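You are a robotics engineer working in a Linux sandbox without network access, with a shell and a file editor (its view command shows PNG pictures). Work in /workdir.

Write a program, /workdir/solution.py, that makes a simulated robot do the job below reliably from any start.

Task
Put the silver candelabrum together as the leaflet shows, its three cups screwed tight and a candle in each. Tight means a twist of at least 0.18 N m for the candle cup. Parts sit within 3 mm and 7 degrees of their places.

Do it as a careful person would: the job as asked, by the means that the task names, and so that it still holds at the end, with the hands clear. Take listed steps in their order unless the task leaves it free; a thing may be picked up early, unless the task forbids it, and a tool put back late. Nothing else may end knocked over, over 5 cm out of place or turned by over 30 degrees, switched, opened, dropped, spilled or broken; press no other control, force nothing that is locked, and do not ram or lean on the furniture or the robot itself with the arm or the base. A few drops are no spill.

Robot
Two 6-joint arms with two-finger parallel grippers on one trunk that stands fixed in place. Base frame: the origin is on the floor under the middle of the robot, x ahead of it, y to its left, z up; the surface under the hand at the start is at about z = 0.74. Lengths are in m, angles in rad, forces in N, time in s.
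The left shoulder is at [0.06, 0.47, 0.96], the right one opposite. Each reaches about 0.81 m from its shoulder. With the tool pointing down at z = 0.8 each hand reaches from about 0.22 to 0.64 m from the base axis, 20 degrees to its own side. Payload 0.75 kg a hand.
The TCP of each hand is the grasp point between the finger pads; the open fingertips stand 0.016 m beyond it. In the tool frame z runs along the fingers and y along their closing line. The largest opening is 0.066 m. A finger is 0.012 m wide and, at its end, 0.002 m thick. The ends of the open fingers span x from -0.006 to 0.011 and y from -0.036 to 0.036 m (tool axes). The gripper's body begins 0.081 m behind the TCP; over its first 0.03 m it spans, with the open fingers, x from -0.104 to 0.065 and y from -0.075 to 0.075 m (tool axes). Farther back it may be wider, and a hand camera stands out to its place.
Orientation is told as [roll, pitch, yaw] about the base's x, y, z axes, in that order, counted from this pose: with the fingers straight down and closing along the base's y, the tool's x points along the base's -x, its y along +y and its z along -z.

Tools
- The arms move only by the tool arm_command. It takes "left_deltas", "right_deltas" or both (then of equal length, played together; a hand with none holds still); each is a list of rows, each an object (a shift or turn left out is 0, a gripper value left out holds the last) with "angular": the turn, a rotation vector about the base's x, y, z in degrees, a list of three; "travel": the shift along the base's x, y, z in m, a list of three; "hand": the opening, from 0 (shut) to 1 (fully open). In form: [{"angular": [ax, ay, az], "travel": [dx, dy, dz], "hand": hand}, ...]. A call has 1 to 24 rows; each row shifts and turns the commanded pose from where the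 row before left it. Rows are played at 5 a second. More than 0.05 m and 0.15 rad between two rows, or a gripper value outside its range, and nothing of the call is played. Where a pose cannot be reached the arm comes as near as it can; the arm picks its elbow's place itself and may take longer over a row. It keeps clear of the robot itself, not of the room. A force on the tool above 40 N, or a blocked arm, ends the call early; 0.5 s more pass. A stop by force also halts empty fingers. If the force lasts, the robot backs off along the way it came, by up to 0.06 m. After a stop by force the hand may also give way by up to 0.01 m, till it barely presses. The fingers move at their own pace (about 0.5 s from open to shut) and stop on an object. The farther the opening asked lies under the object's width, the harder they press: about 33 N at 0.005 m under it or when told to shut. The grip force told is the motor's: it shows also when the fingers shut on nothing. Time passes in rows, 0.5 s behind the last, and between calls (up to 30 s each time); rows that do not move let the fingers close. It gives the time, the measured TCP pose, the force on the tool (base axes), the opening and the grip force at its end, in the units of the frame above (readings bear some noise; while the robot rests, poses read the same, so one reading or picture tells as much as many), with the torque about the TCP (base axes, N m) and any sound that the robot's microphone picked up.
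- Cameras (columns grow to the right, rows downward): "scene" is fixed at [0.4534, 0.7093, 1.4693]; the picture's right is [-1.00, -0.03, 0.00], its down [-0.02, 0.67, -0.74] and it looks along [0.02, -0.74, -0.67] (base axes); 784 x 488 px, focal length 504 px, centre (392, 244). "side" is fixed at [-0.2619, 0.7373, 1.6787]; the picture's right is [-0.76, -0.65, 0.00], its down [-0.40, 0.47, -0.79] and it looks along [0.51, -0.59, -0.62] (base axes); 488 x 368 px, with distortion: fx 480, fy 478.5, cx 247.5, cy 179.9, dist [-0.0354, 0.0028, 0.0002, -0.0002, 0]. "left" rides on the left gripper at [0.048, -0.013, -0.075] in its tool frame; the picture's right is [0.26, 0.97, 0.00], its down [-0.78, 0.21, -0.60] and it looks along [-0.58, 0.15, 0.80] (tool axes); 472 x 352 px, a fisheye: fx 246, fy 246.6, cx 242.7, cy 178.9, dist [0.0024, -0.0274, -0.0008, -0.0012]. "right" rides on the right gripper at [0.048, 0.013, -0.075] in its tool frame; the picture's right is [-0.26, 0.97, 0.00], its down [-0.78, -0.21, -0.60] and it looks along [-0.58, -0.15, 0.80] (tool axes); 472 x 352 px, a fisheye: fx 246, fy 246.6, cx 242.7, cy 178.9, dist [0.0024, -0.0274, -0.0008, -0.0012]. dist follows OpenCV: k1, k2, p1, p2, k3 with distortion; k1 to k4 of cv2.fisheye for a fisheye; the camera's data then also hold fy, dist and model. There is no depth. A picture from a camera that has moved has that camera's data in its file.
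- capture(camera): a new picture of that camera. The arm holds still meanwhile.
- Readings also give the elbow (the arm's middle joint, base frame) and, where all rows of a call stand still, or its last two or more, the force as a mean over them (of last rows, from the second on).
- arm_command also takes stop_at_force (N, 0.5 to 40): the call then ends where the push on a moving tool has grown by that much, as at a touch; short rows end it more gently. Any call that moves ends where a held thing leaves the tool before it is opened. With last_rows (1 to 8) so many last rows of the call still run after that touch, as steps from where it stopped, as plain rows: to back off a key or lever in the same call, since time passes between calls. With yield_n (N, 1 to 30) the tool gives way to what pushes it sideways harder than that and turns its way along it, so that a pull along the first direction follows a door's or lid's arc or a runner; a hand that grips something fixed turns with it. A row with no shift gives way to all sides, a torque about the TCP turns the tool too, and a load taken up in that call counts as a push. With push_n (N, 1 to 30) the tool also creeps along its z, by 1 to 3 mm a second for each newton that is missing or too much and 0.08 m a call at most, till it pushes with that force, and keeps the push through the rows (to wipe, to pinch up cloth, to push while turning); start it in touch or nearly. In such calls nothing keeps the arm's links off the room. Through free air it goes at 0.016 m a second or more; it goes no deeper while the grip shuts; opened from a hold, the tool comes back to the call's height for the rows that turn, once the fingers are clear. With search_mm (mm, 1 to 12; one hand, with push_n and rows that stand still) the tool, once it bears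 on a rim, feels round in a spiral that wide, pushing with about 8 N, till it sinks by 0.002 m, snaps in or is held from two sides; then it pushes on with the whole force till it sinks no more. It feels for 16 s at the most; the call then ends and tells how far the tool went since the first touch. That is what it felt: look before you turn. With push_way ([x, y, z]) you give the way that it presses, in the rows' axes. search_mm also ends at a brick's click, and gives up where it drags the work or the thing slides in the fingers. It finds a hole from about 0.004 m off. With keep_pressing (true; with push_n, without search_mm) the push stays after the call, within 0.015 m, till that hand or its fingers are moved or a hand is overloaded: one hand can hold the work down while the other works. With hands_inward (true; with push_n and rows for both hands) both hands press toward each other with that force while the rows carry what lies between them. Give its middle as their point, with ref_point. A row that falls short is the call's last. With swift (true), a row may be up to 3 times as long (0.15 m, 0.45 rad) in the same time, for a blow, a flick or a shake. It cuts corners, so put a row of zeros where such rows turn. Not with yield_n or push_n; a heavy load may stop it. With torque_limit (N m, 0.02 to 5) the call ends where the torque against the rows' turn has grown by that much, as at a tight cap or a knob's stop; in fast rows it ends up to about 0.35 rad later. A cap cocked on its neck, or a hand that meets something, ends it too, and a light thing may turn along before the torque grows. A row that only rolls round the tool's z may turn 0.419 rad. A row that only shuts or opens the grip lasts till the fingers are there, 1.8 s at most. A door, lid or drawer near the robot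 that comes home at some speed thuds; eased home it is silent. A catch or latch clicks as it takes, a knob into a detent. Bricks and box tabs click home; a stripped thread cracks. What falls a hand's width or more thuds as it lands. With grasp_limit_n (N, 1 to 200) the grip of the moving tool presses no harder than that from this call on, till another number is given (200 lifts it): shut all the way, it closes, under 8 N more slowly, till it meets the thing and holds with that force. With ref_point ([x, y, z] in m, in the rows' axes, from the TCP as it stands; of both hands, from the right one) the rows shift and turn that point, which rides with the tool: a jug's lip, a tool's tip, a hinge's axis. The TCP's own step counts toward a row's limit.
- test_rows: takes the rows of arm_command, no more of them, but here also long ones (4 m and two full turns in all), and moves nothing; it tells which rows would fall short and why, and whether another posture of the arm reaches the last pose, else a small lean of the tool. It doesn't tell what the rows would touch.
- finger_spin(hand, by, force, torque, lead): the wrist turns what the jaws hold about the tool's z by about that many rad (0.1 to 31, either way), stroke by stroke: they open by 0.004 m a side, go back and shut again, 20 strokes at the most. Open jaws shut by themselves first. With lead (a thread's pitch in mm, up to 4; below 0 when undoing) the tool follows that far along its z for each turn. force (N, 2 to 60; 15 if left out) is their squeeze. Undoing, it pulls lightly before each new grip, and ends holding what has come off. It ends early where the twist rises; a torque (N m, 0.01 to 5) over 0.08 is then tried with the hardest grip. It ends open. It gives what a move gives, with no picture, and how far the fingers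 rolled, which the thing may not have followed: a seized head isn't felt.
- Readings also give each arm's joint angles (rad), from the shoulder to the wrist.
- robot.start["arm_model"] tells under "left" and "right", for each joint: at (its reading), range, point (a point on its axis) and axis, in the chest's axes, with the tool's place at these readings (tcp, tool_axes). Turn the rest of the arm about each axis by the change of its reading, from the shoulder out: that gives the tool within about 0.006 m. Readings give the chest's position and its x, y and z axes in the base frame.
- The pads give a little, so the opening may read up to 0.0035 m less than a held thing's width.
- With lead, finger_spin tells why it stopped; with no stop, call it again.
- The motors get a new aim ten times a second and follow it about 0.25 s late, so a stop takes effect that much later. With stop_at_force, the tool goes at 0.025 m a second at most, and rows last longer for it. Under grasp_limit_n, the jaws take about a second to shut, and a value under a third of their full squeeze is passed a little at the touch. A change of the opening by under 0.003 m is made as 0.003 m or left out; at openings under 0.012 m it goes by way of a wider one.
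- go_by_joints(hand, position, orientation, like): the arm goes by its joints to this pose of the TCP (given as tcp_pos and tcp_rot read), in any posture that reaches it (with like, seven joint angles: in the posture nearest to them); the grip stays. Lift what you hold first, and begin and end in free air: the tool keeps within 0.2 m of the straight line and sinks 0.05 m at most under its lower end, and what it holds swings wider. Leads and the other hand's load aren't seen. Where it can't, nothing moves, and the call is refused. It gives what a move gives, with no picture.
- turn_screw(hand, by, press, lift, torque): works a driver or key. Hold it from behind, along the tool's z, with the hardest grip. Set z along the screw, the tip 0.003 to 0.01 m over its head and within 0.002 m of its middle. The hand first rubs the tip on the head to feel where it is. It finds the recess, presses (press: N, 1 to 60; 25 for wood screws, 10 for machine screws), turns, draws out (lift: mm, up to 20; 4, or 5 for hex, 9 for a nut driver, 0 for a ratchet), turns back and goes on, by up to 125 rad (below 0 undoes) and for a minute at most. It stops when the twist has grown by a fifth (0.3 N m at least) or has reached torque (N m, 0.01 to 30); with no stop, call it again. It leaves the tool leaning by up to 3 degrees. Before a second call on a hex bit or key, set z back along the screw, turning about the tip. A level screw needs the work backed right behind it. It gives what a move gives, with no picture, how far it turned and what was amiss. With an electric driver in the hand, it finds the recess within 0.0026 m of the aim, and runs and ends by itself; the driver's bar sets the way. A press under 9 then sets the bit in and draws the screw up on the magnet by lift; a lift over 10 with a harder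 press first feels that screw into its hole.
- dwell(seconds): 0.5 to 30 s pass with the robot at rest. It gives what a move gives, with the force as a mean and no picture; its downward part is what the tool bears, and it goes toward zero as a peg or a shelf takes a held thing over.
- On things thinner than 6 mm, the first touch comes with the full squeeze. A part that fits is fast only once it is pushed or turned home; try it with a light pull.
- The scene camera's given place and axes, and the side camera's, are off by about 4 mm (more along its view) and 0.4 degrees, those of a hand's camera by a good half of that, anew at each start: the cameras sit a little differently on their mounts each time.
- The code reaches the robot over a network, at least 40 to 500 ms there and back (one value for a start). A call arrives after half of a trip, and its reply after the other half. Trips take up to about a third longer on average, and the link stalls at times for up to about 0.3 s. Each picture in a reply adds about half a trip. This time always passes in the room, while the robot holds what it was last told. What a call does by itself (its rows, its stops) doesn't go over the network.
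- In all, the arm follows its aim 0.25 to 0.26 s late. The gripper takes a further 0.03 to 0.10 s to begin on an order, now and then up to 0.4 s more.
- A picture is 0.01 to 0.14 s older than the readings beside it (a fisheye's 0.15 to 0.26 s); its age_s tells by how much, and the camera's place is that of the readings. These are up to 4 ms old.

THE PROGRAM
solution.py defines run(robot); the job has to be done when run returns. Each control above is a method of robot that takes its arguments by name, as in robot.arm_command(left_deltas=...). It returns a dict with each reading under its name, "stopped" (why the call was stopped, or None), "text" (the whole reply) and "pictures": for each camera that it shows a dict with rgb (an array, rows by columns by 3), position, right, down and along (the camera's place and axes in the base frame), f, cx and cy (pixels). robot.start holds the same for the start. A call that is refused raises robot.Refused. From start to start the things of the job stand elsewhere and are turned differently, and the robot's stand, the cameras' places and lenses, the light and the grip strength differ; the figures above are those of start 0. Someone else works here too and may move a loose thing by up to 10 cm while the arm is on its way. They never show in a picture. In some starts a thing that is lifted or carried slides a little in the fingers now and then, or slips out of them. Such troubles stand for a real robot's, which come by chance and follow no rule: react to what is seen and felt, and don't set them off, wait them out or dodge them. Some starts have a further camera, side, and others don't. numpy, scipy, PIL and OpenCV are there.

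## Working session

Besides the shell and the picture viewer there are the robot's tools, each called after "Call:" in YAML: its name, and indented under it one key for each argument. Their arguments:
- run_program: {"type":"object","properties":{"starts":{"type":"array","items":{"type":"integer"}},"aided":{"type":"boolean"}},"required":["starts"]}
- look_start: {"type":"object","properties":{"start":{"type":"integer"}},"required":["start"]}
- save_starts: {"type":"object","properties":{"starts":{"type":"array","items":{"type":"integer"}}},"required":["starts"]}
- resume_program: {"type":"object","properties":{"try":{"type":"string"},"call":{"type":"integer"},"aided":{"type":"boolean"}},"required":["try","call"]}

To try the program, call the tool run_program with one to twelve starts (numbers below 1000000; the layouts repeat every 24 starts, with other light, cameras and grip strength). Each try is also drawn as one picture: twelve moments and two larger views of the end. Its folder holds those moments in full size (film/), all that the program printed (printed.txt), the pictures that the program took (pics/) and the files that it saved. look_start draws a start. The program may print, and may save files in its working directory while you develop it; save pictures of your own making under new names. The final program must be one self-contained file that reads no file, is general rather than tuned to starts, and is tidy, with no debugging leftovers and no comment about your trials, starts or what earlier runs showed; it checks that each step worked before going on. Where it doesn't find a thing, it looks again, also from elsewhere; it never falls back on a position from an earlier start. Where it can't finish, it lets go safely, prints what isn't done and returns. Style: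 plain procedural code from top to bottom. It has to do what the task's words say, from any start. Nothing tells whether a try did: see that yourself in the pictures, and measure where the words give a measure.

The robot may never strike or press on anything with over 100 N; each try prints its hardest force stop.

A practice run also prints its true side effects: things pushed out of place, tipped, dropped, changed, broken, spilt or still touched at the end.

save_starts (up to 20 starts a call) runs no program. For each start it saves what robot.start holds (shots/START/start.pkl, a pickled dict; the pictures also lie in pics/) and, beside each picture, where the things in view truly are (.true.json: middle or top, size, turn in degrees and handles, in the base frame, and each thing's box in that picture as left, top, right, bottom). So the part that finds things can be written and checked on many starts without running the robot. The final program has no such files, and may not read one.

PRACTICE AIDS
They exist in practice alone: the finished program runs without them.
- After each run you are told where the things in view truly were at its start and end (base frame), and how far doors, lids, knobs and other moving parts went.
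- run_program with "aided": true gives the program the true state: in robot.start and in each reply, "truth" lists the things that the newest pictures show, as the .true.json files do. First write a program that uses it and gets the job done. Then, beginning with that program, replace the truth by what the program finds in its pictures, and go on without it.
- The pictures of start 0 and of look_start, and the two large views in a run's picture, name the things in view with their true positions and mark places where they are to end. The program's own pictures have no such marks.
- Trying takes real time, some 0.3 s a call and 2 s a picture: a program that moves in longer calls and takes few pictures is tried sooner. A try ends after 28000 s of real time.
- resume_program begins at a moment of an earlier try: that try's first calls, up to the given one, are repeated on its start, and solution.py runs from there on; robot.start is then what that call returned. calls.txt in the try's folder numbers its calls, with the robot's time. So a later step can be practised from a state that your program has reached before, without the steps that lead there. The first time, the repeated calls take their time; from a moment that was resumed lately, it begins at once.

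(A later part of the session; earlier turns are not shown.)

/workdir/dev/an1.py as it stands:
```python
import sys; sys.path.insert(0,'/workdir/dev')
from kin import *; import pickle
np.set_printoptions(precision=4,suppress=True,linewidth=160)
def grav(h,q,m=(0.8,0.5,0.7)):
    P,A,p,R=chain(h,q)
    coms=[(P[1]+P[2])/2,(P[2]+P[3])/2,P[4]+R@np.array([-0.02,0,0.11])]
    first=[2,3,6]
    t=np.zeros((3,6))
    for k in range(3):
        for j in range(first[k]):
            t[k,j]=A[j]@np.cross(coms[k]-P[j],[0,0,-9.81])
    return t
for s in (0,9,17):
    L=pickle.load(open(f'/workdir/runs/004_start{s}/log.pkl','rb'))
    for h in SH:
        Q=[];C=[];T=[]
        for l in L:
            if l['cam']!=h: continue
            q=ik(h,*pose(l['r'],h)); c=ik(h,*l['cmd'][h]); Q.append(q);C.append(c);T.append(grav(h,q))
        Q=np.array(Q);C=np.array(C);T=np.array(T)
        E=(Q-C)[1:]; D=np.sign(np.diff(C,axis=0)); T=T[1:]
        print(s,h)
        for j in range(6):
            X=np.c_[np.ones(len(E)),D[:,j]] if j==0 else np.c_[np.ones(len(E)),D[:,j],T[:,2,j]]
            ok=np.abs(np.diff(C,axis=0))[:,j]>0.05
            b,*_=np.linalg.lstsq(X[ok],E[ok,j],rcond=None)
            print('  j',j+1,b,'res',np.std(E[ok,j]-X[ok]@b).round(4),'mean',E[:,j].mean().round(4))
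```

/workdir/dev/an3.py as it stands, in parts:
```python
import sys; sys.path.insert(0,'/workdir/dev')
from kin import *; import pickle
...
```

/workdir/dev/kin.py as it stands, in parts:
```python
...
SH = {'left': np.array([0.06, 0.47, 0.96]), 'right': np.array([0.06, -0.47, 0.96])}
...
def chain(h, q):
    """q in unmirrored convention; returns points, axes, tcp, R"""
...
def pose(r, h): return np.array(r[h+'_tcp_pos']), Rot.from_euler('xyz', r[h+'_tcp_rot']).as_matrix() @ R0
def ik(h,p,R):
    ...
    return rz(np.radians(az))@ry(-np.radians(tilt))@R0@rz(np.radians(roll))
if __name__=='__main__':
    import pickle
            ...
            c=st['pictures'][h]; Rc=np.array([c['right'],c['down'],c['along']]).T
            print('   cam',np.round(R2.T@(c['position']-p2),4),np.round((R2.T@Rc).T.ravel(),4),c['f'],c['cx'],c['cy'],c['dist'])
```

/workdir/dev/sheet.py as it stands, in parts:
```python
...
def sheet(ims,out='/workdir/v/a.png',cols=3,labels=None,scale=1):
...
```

View /workdir/v/a.png

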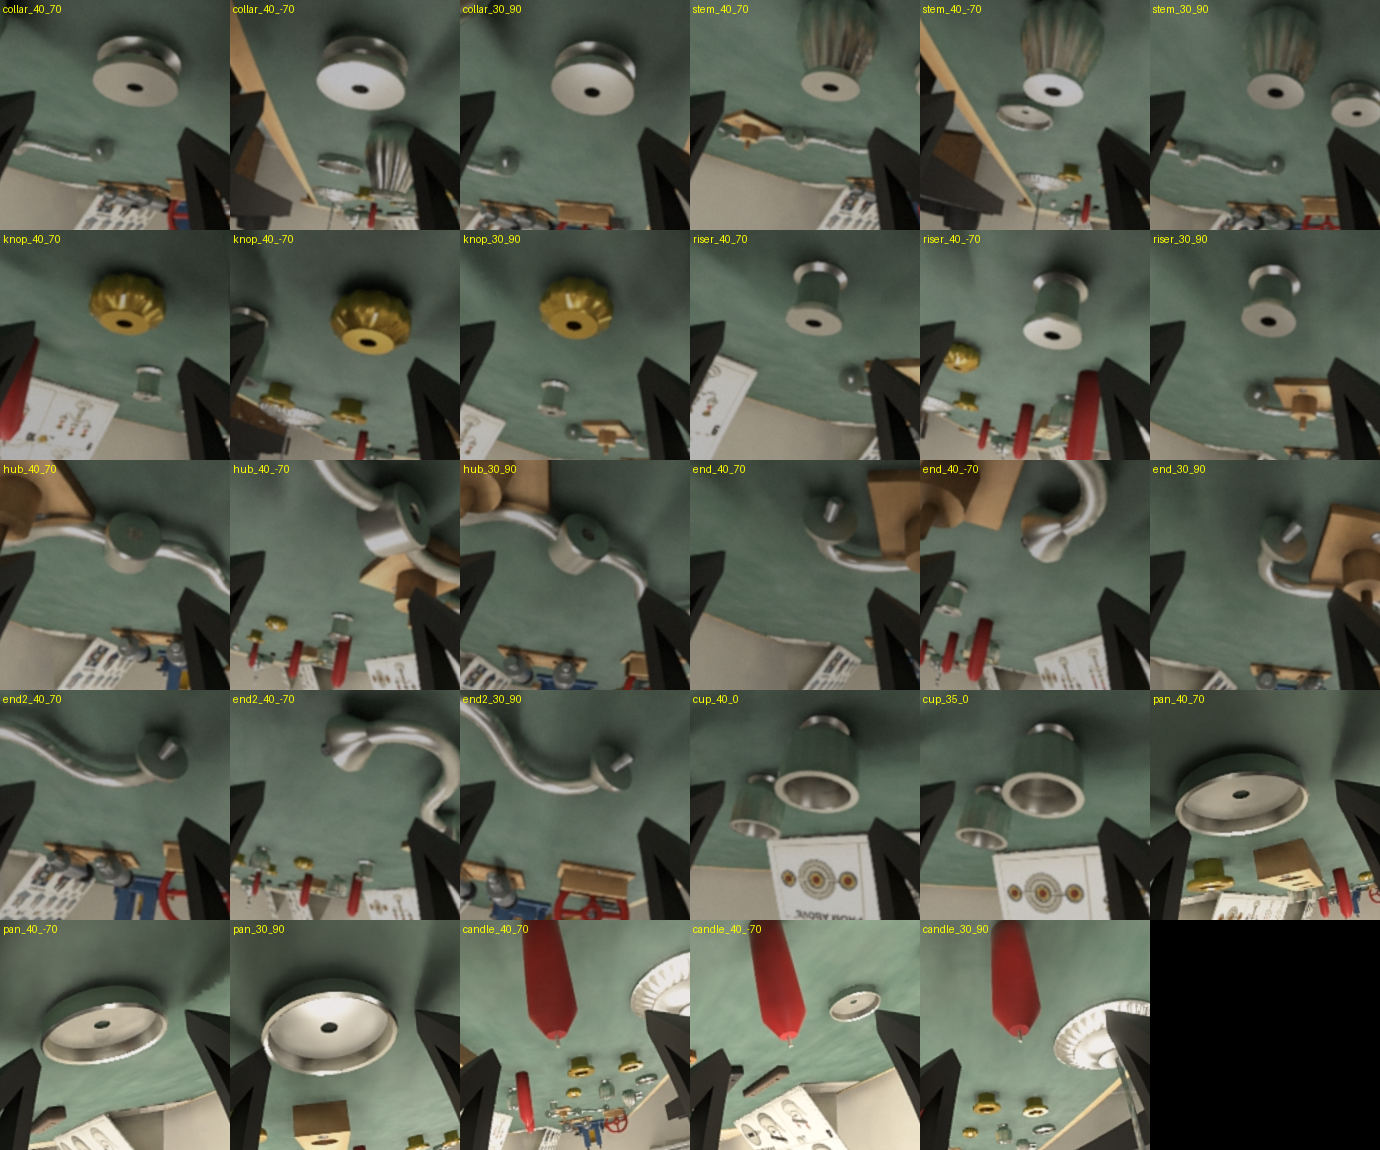

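View /workdir/v/b.png

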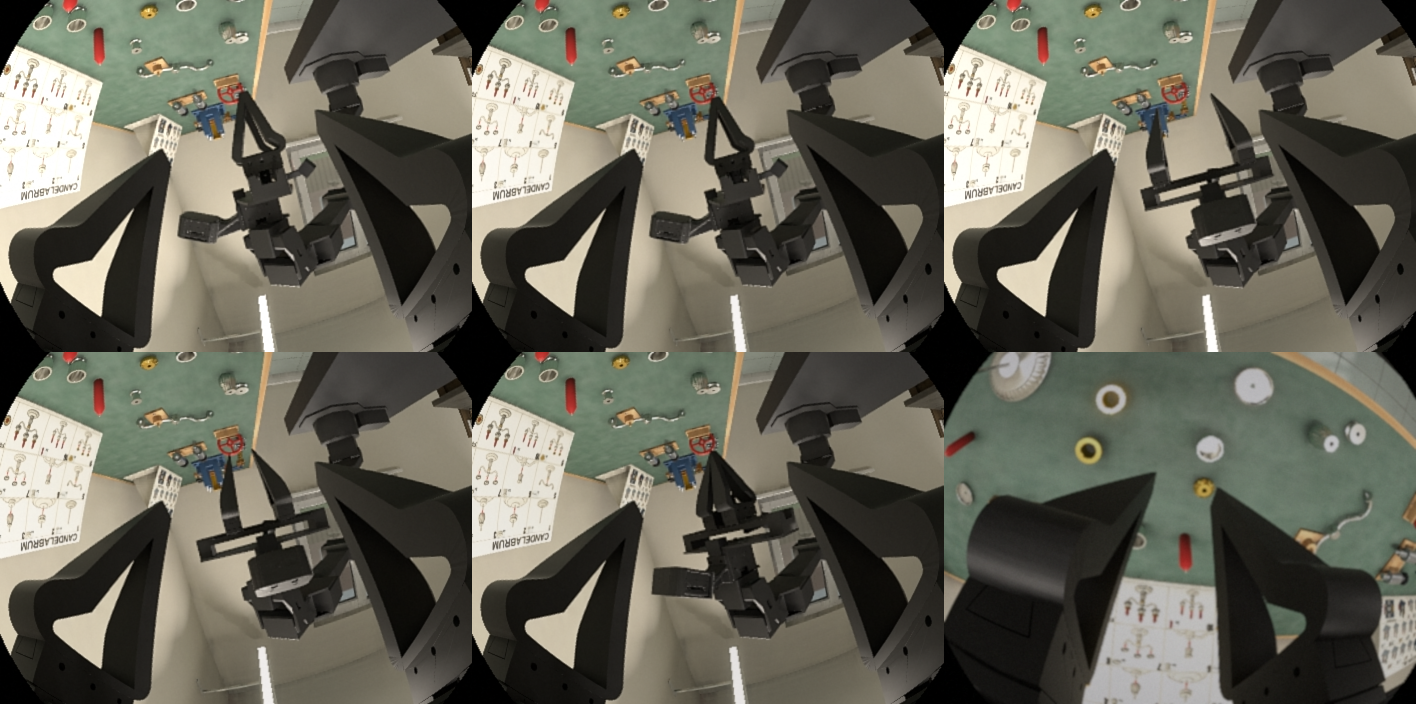

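```bash
cd /workdir; cat > dev/vis.py <<'EOF'
import numpy as np, cv2
from scipy.spatial.transform import Rotation as Rot
def camera(p):
    R=np.array([p['right'],p['down'],p['along']],float).T
    u,_,vt=np.linalg.svd(R)
    return dict(o=np.array(p['position'],float),R=u@vt,f=p['f'],fy=p.get('fy',p['f']),cx=p['cx'],cy=p['cy'],dist=np.array(p.get('dist',[0,0,0,0,0]),float),fish=p.get('model')=='fisheye',img=p['rgb'].astype(np.float32))
def project(c,P):
    X=(np.asarray(P)-c['o'])@c['R']; x,y,z=X[...,0],X[...,1],X[...,2]; k=c['dist']
    if c['fish']:
        r=np.hypot(x,y)+1e-12; t=np.minimum(np.arctan2(r,z),1.5); t2=t*t
        s=t*(1+t2*(k[0]+t2*(k[1]+t2*(k[2]+t2*k[3]))))/r; a,b=x*s,y*s
    else:
        z=np.maximum(z,1e-3); x,y=x/z,y/z; r2=np.minimum(x*x+y*y,2); s=1+r2*(k[0]+r2*(k[1]+r2*k[4]))
        a=x*s+2*k[2]*x*y+k[3]*(r2+2*x*x); b=y*s+k[2]*(r2+2*y*y)+2*k[3]*x*y
    return np.stack([c['f']*a+c['cx'],c['fy']*b+c['cy']],-1)
def sample(img,uv):
    sh=uv.shape[:-1]; m=uv.reshape(-1,2).astype(np.float32); n=len(m); pad=(-n)%1000
    m=np.concatenate([m,np.zeros((pad,2),np.float32)]).reshape(-1,1000,2)
    o=cv2.remap(img,m[...,0],m[...,1],cv2.INTER_LINEAR,borderMode=cv2.BORDER_REPLICATE)
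    return o.reshape(-1,*img.shape[2:])[:n].reshape(*sh,*img.shape[2:])
def moved(c,x):
    d=dict(c); d['R']=Rot.from_rotvec(x[:3]).as_matrix()@c['R']; d['o']=c['o']+x[3:6]; return d
def ring(c,r,n=32):
    a=np.arange(n)*2*np.pi/n; u=np.stack([np.cos(a),np.sin(a),0*a],1); return c+r*u, np.stack([-np.sin(a),np.cos(a),0*a],1)
def edges(c,P,T,w):
    uv=project(c,P); t=project(c,P+1e-4*T)-uv; t/=np.linalg.norm(t,axis=1,keepdims=True)+1e-12; n=np.stack([t[:,1],-t[:,0]],1)
    s=np.arange(-w-1,w+1.01,0.25); I=sample(c['img'],uv[:,None]+s[None,:,None]*n[:,None])
    g=np.linalg.norm(I[:,6:]-I[:,:-6],axis=2); s=s[3:-3]
    k=np.argmax(g*np.exp(-0.5*(s/(w+.5))**2),1); i=np.arange(len(P))
    wt=np.maximum(g-0.6*g[i,k][:,None],0)*(np.abs(s[None]-s[k][:,None])<1.6)
    off=(wt*s).sum(1)/(wt.sum(1)+1e-9)
    return uv+off[:,None]*n,n,g[i,k]
def draw(c,P,scale=3,col=(255,0,255),base=None):
    im=cv2.resize(c['img'].astype(np.uint8),None,fx=scale,fy=scale,interpolation=cv2.INTER_CUBIC) if base is None else base
    for u in project(c,P):
        x,y=np.round((u+.5)*scale-.5).astype(int)
        if 0<=x<im.shape[1] and 0<=y<im.shape[0]: cv2.circle(im,(int(x),int(y)),1 if scale>2 else 0,col,-1)
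    return im
EOF
cat > dev/pnp.py <<'EOF'
import sys,pickle,glob,json; sys.path.insert(0,'/workdir/dev')
from kin import *; from vis import *; from sheet import sheet
from scipy.optimize import least_squares
TOP={'reel collar':[(17.5,16),(3.6,16)],'fluted stem':[(12,48),(3.6,48)],'gilt knop':[(3.6,18),(15.5,9)],'plain riser':[(12,26),(3.6,26)],'drip pan':[(26.3,9.5),(3.6,2)],'candle cup':[(17,36)],'gilt nozzle':[(20,21),(11.5,22)],'candelabrum foot':[(62,3)]}
def things(s):
    T={}
    for f in glob.glob(f'/workdir/shots/{s}/pics/*.true.json'):
        for t in json.load(open(f))['things']: T[(t['name'],tuple(t['centre']))]=t
    return list(T.values())
def fingers(L,h):
    m=np.median([l['pic']['rgb'].max(2) for l in L if l['cam']==h],0)
    return cv2.dilate((m<58).astype(np.uint8),np.ones((7,7),np.uint8)).astype(np.float32)
def solve(c,TH,bad):
    I=c['img']; ng=np.clip(((I[...,0]-I[...,1])/(I[...,1]+20)+0.14)/0.1,0,1)*(I.max(2)>60)
    ng=cv2.GaussianBlur(ng.astype(np.float32),(0,0),1.5)
    pin=[];pout=[];P=[];T=[];ID=[]
    for k,t in enumerate(TH):
        x,y,_=t['centre']
        if t['name']=='red candle':
            pin+= [[x,y,.74+z] for z in np.linspace(.01,.07,8)]; pout+=list(ring(np.array([x,y,.78]),.04,8)[0])
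        if t['name'] not in TOP: continue
        r,z=TOP[t['name']][0] if 'knop' not in t['name'] else (15,12)
        pin+=list(ring(np.array([x,y,.74+z/1e3]),r*.8e-3,8)[0]); pout+=list(ring(np.array([x,y,.74+z/1e3]),r*1e-3+.008,8)[0])
        for r,z in TOP[t['name']]:
            a,b=ring(np.array([x,y,.74+z/1e3]),r/1e3,32 if r>5 else 12); P+=list(a);T+=list(b);ID+=[k]*len(a)
    pin,pout,P,T,ID=map(np.array,(pin,pout,P,T,ID))
    def vis(uv): return (uv[...,0]>3)&(uv[...,0]<468)&(uv[...,1]>3)&(uv[...,1]<348)&(sample(bad,uv)<.5)
    g=np.radians(np.arange(-8,8.1,.6)); W=np.array([[a,b,d] for a in g for b in g for d in np.radians([-4,-2,0,2,4])])
    Rm=Rot.from_rotvec(W).as_matrix()
    a=project(c,c['o']+np.einsum('nij,ki->nkj',Rm,pin-c['o'])); b=project(c,c['o']+np.einsum('nij,ki->nkj',Rm,pout-c['o']))
    sc=((sample(ng,a)-sample(ng,b))*(vis(a)&vis(b))).sum(1)
    x=np.r_[W[np.argmax(sc)],0,0,0]
    for w in (5,4,3,2,2,1.5):
        cc=moved(c,x); tgt,n,gm=edges(cc,P,T,w); ok=vis(tgt)&(gm>25)&(np.linalg.norm(P-c['o'],axis=1)<0.55)
        if ok.sum()<30: return None
        f=lambda x: np.r_[((project(moved(c,x),P[ok])-tgt[ok])*n[ok]).sum(1),x[3:]*60]
        r=least_squares(f,x,loss='cauchy',f_scale=w/4,x_scale=1e-3); x=r.x
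    res=f(x)[:-3]; good=np.abs(res)<0.8
    nid=sum((good&(ID[ok]==k)).sum()>14 for k in range(len(TH)))
    return dict(x=x,nid=nid,frac=good.mean(),tgt=tgt[ok][good],n=n[ok][good],P=P[ok][good],ID=ID[ok][good],allP=P)
if __name__=='__main__':
    for run in ['004_start0','004_start9','004_start17','006_start9','006_start17']:
        L=pickle.load(open(f'/workdir/runs/{run}/log.pkl','rb')); TH=things(int(run.split('start')[1])); out=[];ims=[]
        for h in SH:
            bad=fingers(L,h)
            for i,l in enumerate(L):
                if l['cam']!=h: continue
                c=camera(l['pic']); r=solve(c,TH,bad)
                if r is None: continue
                if len(ims)<6 and i%5==0: ims.append(draw(moved(c,r['x']),r['allP'],1))
                c.pop('img'); out.append(dict(h=h,c=c,r=l['r'],prev=[m for m in L[:i] if m['cam']==h][-1]['r'] if i and any(m['cam']==h for m in L[:i]) else None,**r))
        print(run,len(out),sum(o['nid']>=4 and o['frac']>.6 for o in out))
        pickle.dump(out,open(f'/workdir/dev/pnp_{run}.pkl','wb'))
    sheet(ims)
    for o in out[::3]: print(o['h'],np.degrees(o['x'][:3]).round(2),(o['x'][3:]*1000).round(1),o['nid'],round(o['frac'],2))
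EOF
time python3 dev/pnp.py
```

```text
004_start0 51 38
004_start9 52 39
004_start17 52 41
006_start9 59 51
006_start17 60 48
left [-1.42 -0.74  0.25] [-2.3  2.7 -1.9] 6 0.88
left [-1.29 -0.97  0.39] [-3.  -0.2 -3.4] 5 0.86
left [-1.11 -0.25  0.34] [-0.3  1.4  0.7] 5 0.9
left [-6.95 -1.7  -0.86] [  1.9  42.8 -39.8] 2 0.77
left [-1.31 -0.85  0.58] [-2.9  1.1 -1.4] 5 0.85
left [-0.78 -0.78  0.27] [-1.2  2.3  3. ] 4 0.84
left [-1.38 -0.61  0.17] [-1.7  2.7 -1.4] 5 0.86
left [-1.08 -0.73  0.37] [-0.3 -0.1 -0.8] 4 0.9
left [-1.24 -0.42  0.4 ] [-2.3 -0.7 -0. ] 6 0.87
left [-1.   -0.94  0.41] [-5.2 -0.5  1.3] 3 0.77
right [-1.09 -2.66  3.54] [-1.4  1.5  1.2] 5 0.83
right [-0.67 -2.2   3.95] [0.4 3.1 2.2] 6 0.85
right [ 0.6  -1.37  3.57] [-1.7 -2.3 -1.7] 5 0.8
right [-1.15 -2.15  4.06] [-0.2 -0.4  1.2] 8 0.84
right [-0.75 -1.27  4.06] [-0.4 -1.4  0.4] 5 0.78
right [ 0.3  -1.16  3.98] [-1.3  1.4 -1. ] 9 0.85
right [ 0.39 -0.97  3.7 ] [-0.3  0.6 -0.7] 6 0.83
right [-0.87 -1.23  3.82] [ 1.2 -0.4  0.5] 5 0.88
right [-1.94 -2.84  3.14] [-5.2  5.5  2.5] 5 0.78
right [-1.17 -2.63  3.29] [-4.7  3.5  1. ] 5 0.84
real	0m42.544s
user	0m40.764s
sys	0m2.876s
```

View /workdir/v/a.png

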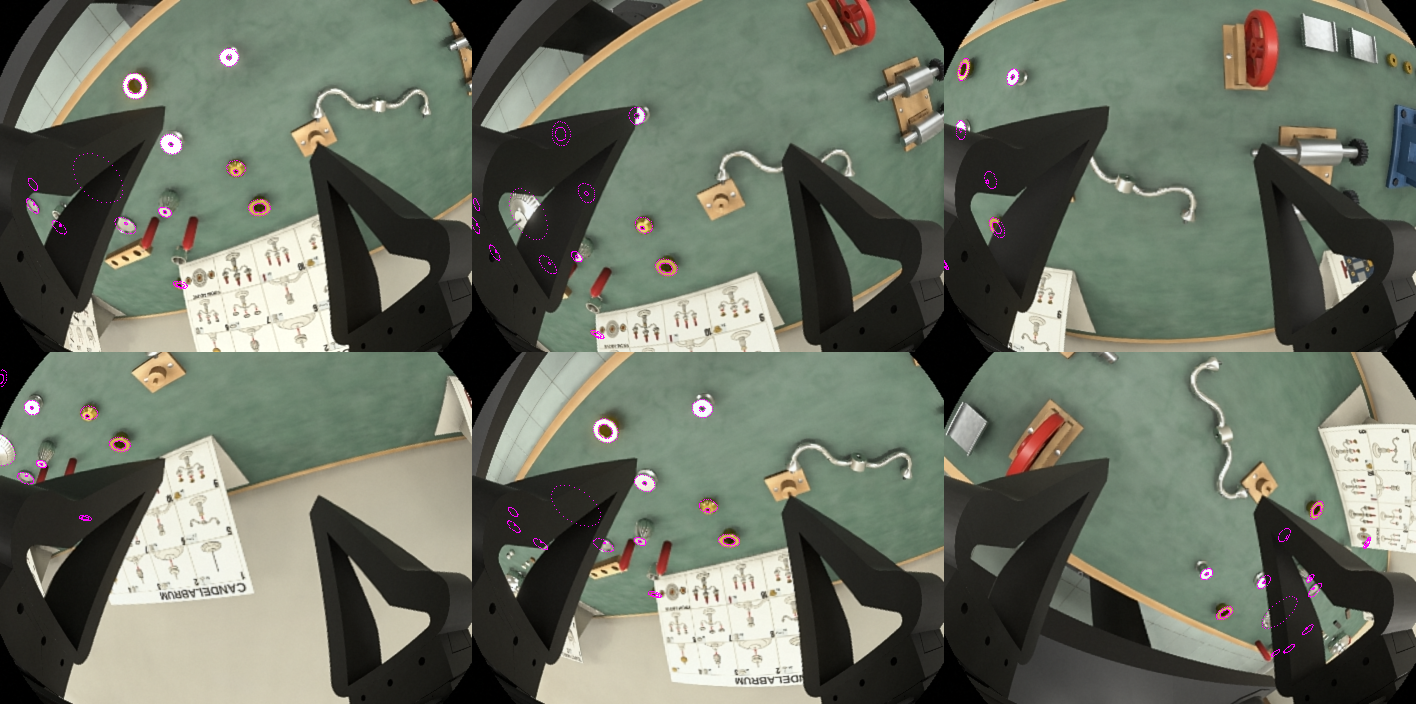

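```bash
cd /workdir; cat > dev/fitarm.py <<'EOF'
import sys,pickle; sys.path.insert(0,'/workdir/dev')
from kin import *; from vis import *
from scipy.optimize import least_squares
np.set_printoptions(precision=2,suppress=True,linewidth=220)
exec(open('/workdir/dev/an1.py').read().split('for s in')[0].split("linewidth=160)")[1])
def load(runs,h):
    out=[]
    for run in runs:
        for o in pickle.load(open(f'/workdir/dev/pnp_{run}.pkl','rb')):
            if o['h']!=h or o['nid']<4 or o['frac']<.6 or np.abs(o['x'][3:]).max()>.015: continue
            q=ik(h,*pose(o['r'],h)); P,A,p,R=chain(h,q)
            # 6-dof twist (rot, camera shift) per unit joint
            o['J']=np.array([np.r_[A[j],np.cross(A[j],o['c']['o']-P[j])] for j in range(6)]).T
            o['q']=q; o['T']=grav(h,q); o['Rt']=R
            o['dir']=np.sign(q-ik(h,*pose(o['prev'],h))) if o['prev'] else np.zeros(6)
            f=lambda x: ((project(moved(o['c'],x),o['P'])-o['tgt'])*o['n']).sum(1)
            x=o['x']; Jm=np.array([(f(x+np.eye(6)[k]*1e-5)-f(x))/1e-5 for k in range(6)]).T
            o['xh']=x-np.linalg.lstsq(Jm,f(x),rcond=None)[0]
            H=Jm.T@Jm/ (0.35**2*12)   # effective: ~12 points share one error
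            o['W']=np.linalg.cholesky(H).T
            out.append(o)
    return out
def design(o,terms):
    J=o['J'];cols=[J];names=[f'o{j+1}' for j in range(6)];pri=[.05]*6
    Z=np.zeros((3,3)); cols.append(np.block([[o['Rt'],Z],[Z,o['Rt']]])); names+=['crx','cry','crz','cx','cy','cz']; pri+=[.004]*3+[.0025]*3
    T=o['T']; tq=0.8*T[0]+0.5*T[1]+0.9*T[2]
    if 'sag' in terms: cols.append(J[:,1:]*tq[1:]); names+=[f's{j+1}' for j in range(1,6)]; pri+=[.01,.01,.05,.05,.1]
    if 'back' in terms: cols.append(J*o['dir']); names+=[f'b{j+1}' for j in range(6)]; pri+=[.02]*6
    if 'gsign' in terms: cols.append(J[:,3:]*np.tanh(tq[3:]/np.array([.05,.05,.02]))); names+=[f'g{j+1}' for j in range(3,6)]; pri+=[.02]*3
    if 'scale' in terms: cols.append(J*(o['q']-[0,.3,1.4,0,1.4,0])); names+=[f'k{j+1}' for j in range(6)]; pri+=[.02]*6
    return np.hstack(cols),names,np.array(pri)
def fit(O,terms,show=True):
    D=[design(o,terms) for o in O]; pri=D[0][2]; w=np.ones(len(O))
    for it in range(5):
        A=np.vstack([w[i]*o['W']@d[0] for i,(o,d) in enumerate(zip(O,D))]+[np.diag(1/pri)]); b=np.r_[np.concatenate([w[i]*o['W']@o['xh'] for i,o in enumerate(O)]),0*pri]
        x=np.linalg.lstsq(A,b,rcond=None)[0]
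        e=np.array([o['xh']-d[0]@x for o,d in zip(O,D)]); chi=np.array([np.sum((o['W']@v)**2)/6 for o,v in zip(O,e)]); w=1/np.sqrt(1+chi/(3*np.median(chi)))
    if show: print('  ',terms,'chi',np.median(chi).round(2),' '.join(f'{n}={v*1000:.1f}' for n,v in zip(D[0][1],x)))
    return x,e,chi
if __name__=='__main__':
  for runs in (['004_start0'],['006_start9'],['006_start17']):
    for h in SH:
        O=load(runs,h); print(runs,h,len(O))
        for t in ([],['sag'],['sag','back'],['sag','gsign'],['sag','scale'],['sag','back','gsign','scale']): fit(O,t)
EOF
python3 dev/fitarm.py
```

```text
['004_start0'] left 18
   [] chi 4.76 o1=-11.6 o2=-10.4 o3=13.3 o4=16.1 o5=-25.3 o6=-33.1 crx=-4.4 cry=-4.3 crz=-0.3 cx=-0.3 cy=1.7 cz=-1.2
   ['sag'] chi 3.52 o1=-11.1 o2=-12.9 o3=19.1 o4=15.3 o5=-26.7 o6=-31.9 crx=-4.6 cry=-4.8 crz=-0.5 cx=-0.1 cy=1.8 cz=-1.3 s2=0.3 s3=-1.1 s4=3.3 s5=-0.8 s6=2.5
   ['sag', 'back'] chi 3.62 o1=-11.0 o2=-8.6 o3=20.5 o4=15.5 o5=-25.8 o6=-31.8 crx=-5.0 cry=-5.6 crz=-0.4 cx=0.3 cy=1.7 cz=-1.7 s2=-0.2 s3=-2.0 s4=2.3 s5=-2.1 s6=-4.0 b1=0.2 b2=1.5 b3=0.4 b4=0.2 b5=-0.6 b6=0.2
   ['sag', 'gsign'] chi 3.26 o1=-10.9 o2=-11.4 o3=19.8 o4=15.0 o5=-26.1 o6=-31.8 crx=-4.8 cry=-4.6 crz=-0.5 cx=0.0 cy=1.9 cz=-1.5 s2=0.2 s3=-1.7 s4=11.8 s5=-2.8 s6=0.8 g4=-1.0 g5=1.1 g6=-0.4
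   ['sag', 'scale'] chi 3.02 o1=-7.4 o2=-1.9 o3=0.0 o4=15.6 o5=-23.5 o6=-31.6 crx=-4.2 cry=-3.4 crz=-0.6 cx=0.0 cy=1.9 cz=-1.5 s2=-1.5 s3=3.8 s4=-7.1 s5=-11.7 s6=6.1 k1=4.9 k2=12.5 k3=2.1 k4=-6.9 k5=-4.8 k6=-0.0
   ['sag', 'back', 'gsign', 'scale'] chi 2.32 o1=-5.3 o2=14.9 o3=-5.0 o4=15.4 o5=-22.0 o6=-31.1 crx=-4.3 cry=-4.2 crz=-0.6 cx=0.4 cy=1.9 cz=-1.8 s2=-4.0 s3=4.4 s4=13.3 s5=-17.6 s6=-64.8 b1=-0.6 b2=1.3 b3=-0.1 b4=-0.4 b5=-0.5 b6=-2.0 g4=-2.0 g5=2.0 g6=1.2 k1=7.4 k2=20.3 k3=1.1 k4=-0.4 k5=-5.9 k6=0.6
['004_start0'] right 20
   [] chi 2.03 o1=-9.6 o2=-3.2 o3=6.3 o4=28.9 o5=-7.5 o6=-24.8 crx=0.6 cry=-1.8 crz=-0.3 cx=2.8 cy=0.9 cz=-0.3
   ['sag'] chi 1.68 o1=-9.6 o2=-10.5 o3=11.3 o4=28.8 o5=-9.4 o6=-24.7 crx=0.2 cry=-1.2 crz=-0.3 cx=2.5 cy=0.8 cz=0.2 s2=0.7 s3=-0.4 s4=-0.5 s5=0.8 s6=10.4
   ['sag', 'back'] chi 1.6 o1=-9.6 o2=-8.9 o3=16.9 o4=28.8 o5=-10.5 o6=-24.6 crx=0.4 cry=-0.8 crz=-0.3 cx=2.6 cy=0.8 cz=-0.1 s2=0.4 s3=-1.9 s4=-2.1 s5=1.7 s6=13.2 b1=-0.1 b2=-0.1 b3=-0.5 b4=-0.0 b5=-0.1 b6=-0.0
   ['sag', 'gsign'] chi 1.54 o1=-9.6 o2=-13.0 o3=14.4 o4=28.7 o5=-10.0 o6=-24.8 crx=0.3 cry=-0.7 crz=-0.3 cx=2.4 cy=0.8 cz=0.6 s2=0.8 s3=-1.0 s4=-12.1 s5=4.3 s6=-1.2 g4=1.2 g5=-0.7 g6=1.3
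   ['sag', 'scale'] chi 1.53 o1=-10.1 o2=2.3 o3=3.7 o4=29.0 o5=-9.0 o6=-25.0 crx=0.3 cry=-1.7 crz=-0.3 cx=2.5 cy=0.8 cz=0.2 s2=-1.4 s3=1.6 s4=1.6 s5=1.8 s6=6.6 k1=0.4 k2=11.1 k3=1.0 k4=2.2 k5=1.7 k6=0.1
   ['sag', 'back', 'gsign', 'scale'] chi 1.22 o1=-10.7 o2=-13.6 o3=25.9 o4=29.4 o5=-10.4 o6=-25.5 crx=0.5 cry=-2.2 crz=-0.3 cx=2.3 cy=0.9 cz=0.6 s2=1.0 s3=-4.5 s4=-9.2 s5=17.8 s6=-4.1 b1=-0.2 b2=0.1 b3=-0.0 b4=0.2 b5=-0.3 b6=-0.1 g4=1.5 g5=-1.2 g6=0.8 k1=0.7 k2=0.0 k3=1.6 k4=-1.6 k5=7.5 k6=0.1
['006_start9'] left 28
   [] chi 3.31 o1=-12.7 o2=5.8 o3=-8.2 o4=36.7 o5=14.7 o6=1.1 crx=3.5 cry=-2.1 crz=-0.2 cx=1.9 cy=2.5 cz=-1.7
   ['sag'] chi 2.39 o1=-12.3 o2=15.6 o3=-28.2 o4=35.9 o5=18.9 o6=0.8 crx=1.2 cry=-1.2 crz=0.1 cx=1.9 cy=1.9 cz=-1.9 s2=-1.2 s3=4.3 s4=-1.2 s5=-3.1 s6=10.8
   ['sag', 'back'] chi 1.71 o1=-12.4 o2=14.6 o3=-27.3 o4=36.1 o5=18.6 o6=0.6 crx=1.3 cry=-0.7 crz=0.1 cx=1.7 cy=1.9 cz=-1.3 s2=-1.4 s3=4.2 s4=-3.2 s5=-0.8 s6=11.7 b1=-0.5 b2=-0.7 b3=-0.7 b4=-0.4 b5=0.2 b6=-0.1
   ['sag', 'gsign'] chi 2.16 o1=-12.2 o2=15.9 o3=-28.6 o4=35.8 o5=18.9 o6=0.9 crx=1.2 cry=-1.3 crz=0.1 cx=1.9 cy=1.8 cz=-2.0 s2=-1.2 s3=4.4 s4=-3.5 s5=-2.9 s6=-3.1 g4=0.4 g5=-0.1 g6=0.8
   ['sag', 'scale'] chi 1.48 o1=-15.7 o2=-8.3 o3=-18.9 o4=36.1 o5=19.5 o6=0.9 crx=1.0 cry=-0.1 crz=0.2 cx=1.4 cy=1.7 cz=-0.5 s2=2.1 s3=2.0 s4=1.0 s5=-3.2 s6=45.7 k1=-5.5 k2=-17.6 k3=-2.0 k4=-3.5 k5=-3.7 k6=-1.7
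   ['sag', 'back', 'gsign', 'scale'] chi 1.45 o1=-15.3 o2=-3.3 o3=-21.8 o4=35.8 o5=21.8 o6=1.0 crx=0.9 cry=0.5 crz=0.2 cx=1.5 cy=1.6 cz=0.1 s2=1.3 s3=2.1 s4=-5.3 s5=-3.3 s6=-15.4 b1=-0.0 b2=-0.4 b3=-0.7 b4=-0.3 b5=0.1 b6=0.2 g4=0.1 g5=0.0 g6=3.0 k1=-5.1 k2=-12.8 k3=-0.6 k4=-11.0 k5=-5.2 k6=-1.4
['006_start9'] right 23
   [] chi 8.91 o1=10.8 o2=-9.1 o3=9.7 o4=-14.1 o5=-36.4 o6=40.0 crx=2.5 cry=-6.8 crz=-0.1 cx=1.0 cy=3.9 cz=0.1
   ['sag'] chi 5.74 o1=10.4 o2=-34.0 o3=28.6 o4=-14.2 o5=-47.9 o6=39.5 crx=-1.3 cry=-4.6 crz=-0.0 cx=0.0 cy=2.4 cz=1.2 s2=2.1 s3=-0.3 s4=-5.8 s5=-1.9 s6=4.5
   ['sag', 'back'] chi 4.63 o1=9.8 o2=-30.6 o3=29.6 o4=-13.6 o5=-46.7 o6=38.7 crx=-1.1 cry=-4.9 crz=-0.0 cx=0.3 cy=2.5 cz=0.7 s2=1.9 s3=-1.3 s4=-6.4 s5=-1.1 s6=5.9 b1=0.7 b2=0.1 b3=0.1 b4=-0.5 b5=0.3 b6=0.6
   ['sag', 'gsign'] chi 5.4 o1=10.3 o2=-34.5 o3=26.1 o4=-14.1 o5=-47.6 o6=39.3 crx=-1.5 cry=-4.7 crz=-0.1 cx=-0.1 cy=2.3 cz=1.3 s2=2.1 s3=0.6 s4=-13.6 s5=-2.0 s6=23.4 g4=1.1 g5=-0.4 g6=-1.6
   ['sag', 'scale'] chi 2.26 o1=2.7 o2=1.6 o3=5.1 o4=-11.6 o5=-46.5 o6=35.9 crx=-0.9 cry=-5.8 crz=-0.2 cx=0.2 cy=2.3 cz=-0.5 s2=-2.8 s3=5.4 s4=-0.9 s5=-0.7 s6=-11.3 k1=8.8 k2=31.5 k3=6.3 k4=-4.6 k5=7.5 k6=0.3
   ['sag', 'back', 'gsign', 'scale'] chi 2.89 o1=2.6 o2=5.0 o3=0.0 o4=-11.6 o5=-45.7 o6=36.1 crx=-0.6 cry=-6.4 crz=-0.2 cx=0.1 cy=2.5 cz=-0.9 s2=-3.2 s3=6.6 s4=7.0 s5=3.6 s6=-20.0 b1=-0.1 b2=0.1 b3=-0.1 b4=-0.4 b5=-0.1 b6=0.6 g4=-0.4 g5=-1.1 g6=0.6 k1=9.0 k2=33.4 k3=7.8 k4=2.2 k5=11.6 k6=0.0
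['006_start17'] left 19
   [] chi 1.53 o1=3.3 o2=-5.5 o3=3.7 o4=-11.1 o5=-11.0 o6=2.4 crx=-2.3 cry=-3.3 crz=-0.4 cx=0.7 cy=1.1 cz=-0.3
   ['sag'] chi 0.74 o1=3.3 o2=-17.3 o3=5.9 o4=-11.9 o5=-14.7 o6=1.8 crx=-1.5 cry=-2.9 crz=-0.3 cx=0.1 cy=1.4 cz=1.0 s2=1.0 s3=1.4 s4=7.2 s5=-0.1 s6=14.0
   ['sag', 'back'] chi 0.58 o1=3.4 o2=-16.3 o3=14.6 o4=-11.9 o5=-16.7 o6=1.9 crx=-1.3 cry=-3.2 crz=-0.3 cx=0.3 cy=1.6 cz=0.3 s2=1.0 s3=-0.8 s4=7.3 s5=1.1 s6=13.2 b1=0.4 b2=0.0 b3=-0.1 b4=0.3 b5=0.0 b6=0.3
   ['sag', 'gsign'] chi 0.75 o1=3.4 o2=-17.7 o3=3.2 o4=-12.0 o5=-14.4 o6=1.9 crx=-1.5 cry=-2.8 crz=-0.3 cx=-0.1 cy=1.4 cz=1.1 s2=1.0 s3=2.2 s4=5.3 s5=-0.9 s6=-13.9 g4=0.4 g5=0.0 g6=1.3
   ['sag', 'scale'] chi 0.59 o1=6.2 o2=0.0 o3=4.9 o4=-11.6 o5=-17.2 o6=1.9 crx=-1.2 cry=-2.7 crz=-0.3 cx=0.1 cy=1.5 cz=0.2 s2=-2.0 s3=2.4 s4=1.9 s5=-1.2 s6=14.8 k1=4.2 k2=12.6 k3=-1.7 k4=2.1 k5=-1.3 k6=0.3
   ['sag', 'back', 'gsign', 'scale'] chi 0.67 o1=6.2 o2=0.0 o3=10.6 o4=-11.9 o5=-17.1 o6=2.2 crx=-1.2 cry=-2.9 crz=-0.2 cx=0.1 cy=1.5 cz=0.5 s2=-2.0 s3=0.6 s4=-0.5 s5=1.9 s6=4.1 b1=0.2 b2=0.1 b3=-0.0 b4=0.1 b5=-0.1 b6=0.4 g4=0.4 g5=-0.0 g6=0.8 k1=3.9 k2=13.3 k3=-1.4 k4=-1.9 k5=-0.9 k6=-0.0
['006_start17'] right 29
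   [] chi 3.55 o1=7.4 o2=-2.9 o3=2.9 o4=-12.6 o5=-12.5 o6=-59.0 crx=-0.5 cry=-1.5 crz=-1.3 cx=-1.8 cy=2.1 cz=-0.6
   ['sag'] chi 1.91 o1=7.4 o2=-17.0 o3=9.6 o4=-12.9 o5=-15.7 o6=-59.4 crx=-2.0 cry=0.1 crz=-0.8 cx=-2.7 cy=1.6 cz=0.7 s2=1.2 s3=0.1 s4=1.7 s5=1.4 s6=-0.4
   ['sag', 'back'] chi 2.18 o1=7.4 o2=-16.6 o3=7.1 o4=-13.0 o5=-14.9 o6=-59.3 crx=-2.1 cry=0.0 crz=-0.8 cx=-2.7 cy=1.6 cz=0.8 s2=1.1 s3=0.6 s4=0.8 s5=0.7 s6=1.5 b1=0.0 b2=0.0 b3=0.1 b4=-0.3 b5=-0.1 b6=0.1
   ['sag', 'gsign'] chi 1.91 o1=7.4 o2=-16.9 o3=8.8 o4=-13.0 o5=-15.4 o6=-59.4 crx=-1.9 cry=0.1 crz=-0.8 cx=-2.7 cy=1.6 cz=0.8 s2=1.2 s3=0.3 s4=2.7 s5=1.7 s6=-0.9 g4=-0.1 g5=-0.2 g6=0.0
   ['sag', 'scale'] chi 1.98 o1=5.6 o2=-18.8 o3=7.6 o4=-12.3 o5=-14.9 o6=-60.5 crx=-1.8 cry=-1.1 crz=-0.7 cx=-2.8 cy=1.7 cz=0.7 s2=1.6 s3=0.3 s4=8.6 s5=7.5 s6=2.3 k1=2.0 k2=4.4 k3=5.1 k4=2.9 k5=6.1 k6=-0.8
   ['sag', 'back', 'gsign', 'scale'] chi 1.95 o1=5.7 o2=-14.8 o3=5.9 o4=-12.4 o5=-15.2 o6=-60.3 crx=-1.8 cry=-1.4 crz=-0.7 cx=-2.8 cy=1.7 cz=0.4 s2=1.1 s3=0.7 s4=12.7 s5=10.1 s6=-6.7 b1=-0.1 b2=-0.1 b3=-0.2 b4=-0.2 b5=-0.2 b6=0.0 g4=-0.3 g5=-0.6 g6=0.5 k1=2.0 k2=7.3 k3=6.2 k4=7.1 k5=8.5 k6=-0.8
```

```bash
cd /workdir; cat > dev/fitarm2.py <<'EOF'
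import sys,pickle; sys.path.insert(0,'/workdir/dev')
from fitarm import *
def build(O,terms):
    A=[];B=[];G=[]
    for i,o in enumerate(O):
        D,names,pri=design(o,terms); names=list(names); pri=list(pri)
        P,Ax,p,R=chain(o['h'],o['q'])
        if 'len' in terms:
            u=[(P[2]-P[1])/.306,(P[3]-P[2])/.3,R[:,2]*0]; D=np.c_[D,np.r_[0,0,0,u[0]],np.r_[0,0,0,u[1]]]; names+=['L1','L2']; pri+=[.003,.003]
        if 'base' in terms:
            D=np.c_[D,np.r_[np.zeros((3,3)),np.eye(3)]]; names+=['bx','by','bz']; pri+=[.003]*3
            D=np.c_[D,np.array([np.r_[a,np.cross(a,o['c']['o']-P[0])] for a in np.eye(3)[:2]]).T]; names+=['brx','bry']; pri+=[.005]*2
        x=o['x']; c=moved(o['c'],x)
        f=lambda c,P=o['P']: ((project(c,P)-o['tgt'])*o['n']).sum(1)
        r0=f(c); Jm=np.array([(f(moved(o['c'],x+np.eye(6)[k]*1e-5))-r0)/1e-5 for k in range(6)]).T
        cols=[Jm@D]
        uv=project(c,o['P'])-[c['cx'],c['cy']]
        if 'pp' in terms: cols+=[o['n']*1000]; names+=['pcx','pcy']; pri+=[.002]*2
        if 'f' in terms: cols+=[(uv*o['n']).sum(1)[:,None],((uv*o['n']).sum(1)*(uv**2).sum(1)/246**2)[:,None]]; names+=['f','k1']; pri+=[.02,.02]
        Lm=np.zeros((len(r0),60))
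        for k in range(3):
            d=(f(c,o['P']+np.eye(3)[k]*1e-5)-r0)/1e-5; Lm[np.arange(len(r0)),o['ID']*3+k]=d
        A.append(np.hstack(cols+[Lm])); B.append(Jm@x-r0); G.append(i*100+o['ID'])
    return np.vstack(A),np.concatenate(B),np.concatenate(G),names,np.r_[pri,[.0003,.0003,.0007]*20]
def fit2(O,terms):
    A,B,G,names,pri=build(O,terms); w=np.ones(len(B))/1.0
    for it in range(4):
        x=np.linalg.lstsq(np.vstack([A*w[:,None],np.diag(1/pri)]),np.r_[B*w,0*pri],rcond=None)[0]; r=A@x-B; w=1/np.sqrt(1+(r/.6)**2)/1.0
    print('  rms %.3f'%np.sqrt(np.mean(np.minimum(r*r,1.5**2))),terms,' '.join(f'{n}={v*1000:.1f}' for n,v in zip(names,x) if n[0]!='o' or len(terms)==3))
for runs in (['004_start0'],['004_start9','006_start9'],['004_start17','006_start17']):
    for h in SH:
        O=load(runs,h); print(runs,h,len(O),O[0]['c']['f'],O[0]['c']['cx'],O[0]['c']['cy'])
        for t in ([],['sag','pp','f'],['sag','pp','f','len','base']): fit2(O,t)
EOF
python3 dev/fitarm2.py
```

```text
['004_start0'] left 18 246.0 242.7 178.9
  rms 0.501 [] crx=-4.2 cry=-5.1 crz=-0.3 cx=-0.2 cy=1.8 cz=-1.2
  rms 0.477 ['sag', 'pp', 'f'] o1=-12.1 o2=-20.4 o3=19.7 o4=17.5 o5=-29.2 o6=-30.3 crx=-3.7 cry=-5.4 crz=-0.4 cx=0.0 cy=1.7 cz=-0.3 s2=1.0 s3=-0.5 s4=4.1 s5=1.6 s6=-3.7 pcx=-0.2 pcy=-0.1 f=2.4 k1=-1.6
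  rms 0.431 ['sag', 'pp', 'f', 'len', 'base'] crx=-4.5 cry=-3.1 crz=-0.4 cx=-0.6 cy=2.0 cz=-1.7 s2=-0.1 s3=0.2 s4=-1.3 s5=0.2 s6=7.6 L1=0.2 L2=-0.1 bx=-4.4 by=0.2 bz=1.4 brx=-0.0 bry=6.9 pcx=0.2 pcy=-0.2 f=-0.9 k1=-0.0
['004_start0'] right 20 246.0 242.7 178.9
  rms 0.387 [] crx=-0.1 cry=-1.4 crz=-0.2 cx=2.6 cy=0.6 cz=-0.3
  rms 0.378 ['sag', 'pp', 'f'] o1=-10.2 o2=-7.7 o3=11.1 o4=29.9 o5=-8.6 o6=-26.2 crx=-3.2 cry=-1.2 crz=-0.3 cx=2.4 cy=0.8 cz=0.3 s2=0.4 s3=-0.7 s4=0.9 s5=0.3 s6=9.1 pcx=0.9 pcy=-0.3 f=-0.6 k1=-0.9
  rms 0.365 ['sag', 'pp', 'f', 'len', 'base'] crx=-3.4 cry=-1.7 crz=-0.1 cx=2.6 cy=0.9 cz=-0.0 s2=0.9 s3=-0.9 s4=1.0 s5=-0.1 s6=7.7 L1=0.7 L2=0.9 bx=0.1 by=-1.4 bz=-2.7 brx=-0.6 bry=-2.6 pcx=1.0 pcy=-0.2 f=0.6 k1=-1.2
['004_start9', '006_start9'] left 49 246.0 242.7 178.9
  rms 0.489 [] crx=3.1 cry=-3.1 crz=-0.6 cx=2.5 cy=2.3 cz=-1.3
  rms 0.449 ['sag', 'pp', 'f'] o1=-13.3 o2=11.0 o3=-15.1 o4=38.2 o5=17.8 o6=-0.9 crx=-1.4 cry=-3.2 crz=-0.2 cx=2.4 cy=2.3 cz=-1.4 s2=-1.1 s3=1.1 s4=-0.9 s5=1.0 s6=14.6 pcx=1.0 pcy=0.5 f=0.2 k1=0.1
  rms 0.438 ['sag', 'pp', 'f', 'len', 'base'] crx=-0.4 cry=-3.1 crz=-0.4 cx=2.6 cy=2.4 cz=-2.5 s2=-0.1 s3=0.8 s4=-1.1 s5=-1.7 s6=9.3 L1=0.1 L2=0.7 bx=0.6 by=-2.6 bz=-2.6 brx=1.4 bry=1.7 pcx=0.8 pcy=0.3 f=0.1 k1=0.1
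['004_start9', '006_start9'] right 41 246.0 242.7 178.9
  rms 0.600 [] crx=-1.0 cry=-7.9 crz=0.4 cx=1.1 cy=2.4 cz=-0.3
  rms 0.501 ['sag', 'pp', 'f'] o1=11.2 o2=-28.7 o3=26.4 o4=-14.3 o5=-50.2 o6=35.3 crx=-4.9 cry=-6.6 crz=0.3 cx=-0.0 cy=2.2 cz=0.6 s2=2.1 s3=-0.5 s4=-1.0 s5=-0.6 s6=4.3 pcx=0.9 pcy=0.3 f=0.0 k1=0.8
  rms 0.408 ['sag', 'pp', 'f', 'len', 'base'] crx=-5.5 cry=-5.5 crz=0.1 cx=0.6 cy=1.3 cz=0.5 s2=-0.1 s3=-0.2 s4=-3.9 s5=-0.8 s6=8.9 L1=-0.2 L2=0.3 bx=-8.9 by=-0.6 bz=2.2 brx=-0.5 bry=-5.7 pcx=0.6 pcy=-0.2 f=-1.0 k1=0.2
['004_start17', '006_start17'] left 36 246.0 242.7 178.9
  rms 0.420 [] crx=-0.9 cry=-2.4 crz=-0.8 cx=-0.0 cy=1.7 cz=-1.5
  rms 0.396 ['sag', 'pp', 'f'] o1=2.5 o2=-11.1 o3=4.7 o4=-12.0 o5=-15.0 o6=2.3 crx=-1.2 cry=-5.9 crz=-0.7 cx=0.1 cy=1.6 cz=-1.7 s2=0.9 s3=0.8 s4=6.5 s5=-1.1 s6=8.3 pcx=-0.2 pcy=1.0 f=3.3 k1=-1.1
  rms 0.369 ['sag', 'pp', 'f', 'len', 'base'] crx=-0.8 cry=-1.4 crz=-0.5 cx=0.4 cy=1.8 cz=-1.7 s2=-0.3 s3=-0.6 s4=-1.3 s5=-2.2 s6=15.1 L1=0.1 L2=0.0 bx=-3.7 by=1.1 bz=0.4 brx=6.4 bry=-0.6 pcx=0.1 pcy=-0.5 f=-0.1 k1=-1.1
['004_start17', '006_start17'] right 53 246.0 242.7 178.9
  rms 0.412 [] crx=-2.9 cry=-1.3 crz=-1.2 cx=-1.9 cy=1.2 cz=-1.2
  rms 0.379 ['sag', 'pp', 'f'] o1=7.6 o2=-4.4 o3=4.1 o4=-12.5 o5=-13.4 o6=-61.7 crx=-6.1 cry=-0.5 crz=-0.8 cx=-2.1 cy=1.1 cz=-1.2 s2=0.8 s3=-0.5 s4=-0.7 s5=-2.2 s6=2.1 pcx=0.7 pcy=-0.3 f=-0.3 k1=-0.3
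  rms 0.366 ['sag', 'pp', 'f', 'len', 'base'] crx=-6.4 cry=0.1 crz=-0.8 cx=-2.0 cy=0.9 cz=-1.5 s2=0.1 s3=-0.4 s4=-2.1 s5=-2.2 s6=0.4 L1=0.4 L2=-0.3 bx=-3.6 by=0.7 bz=-1.9 brx=-0.6 bry=-7.1 pcx=0.7 pcy=-0.5 f=-0.6 k1=-0.3
```

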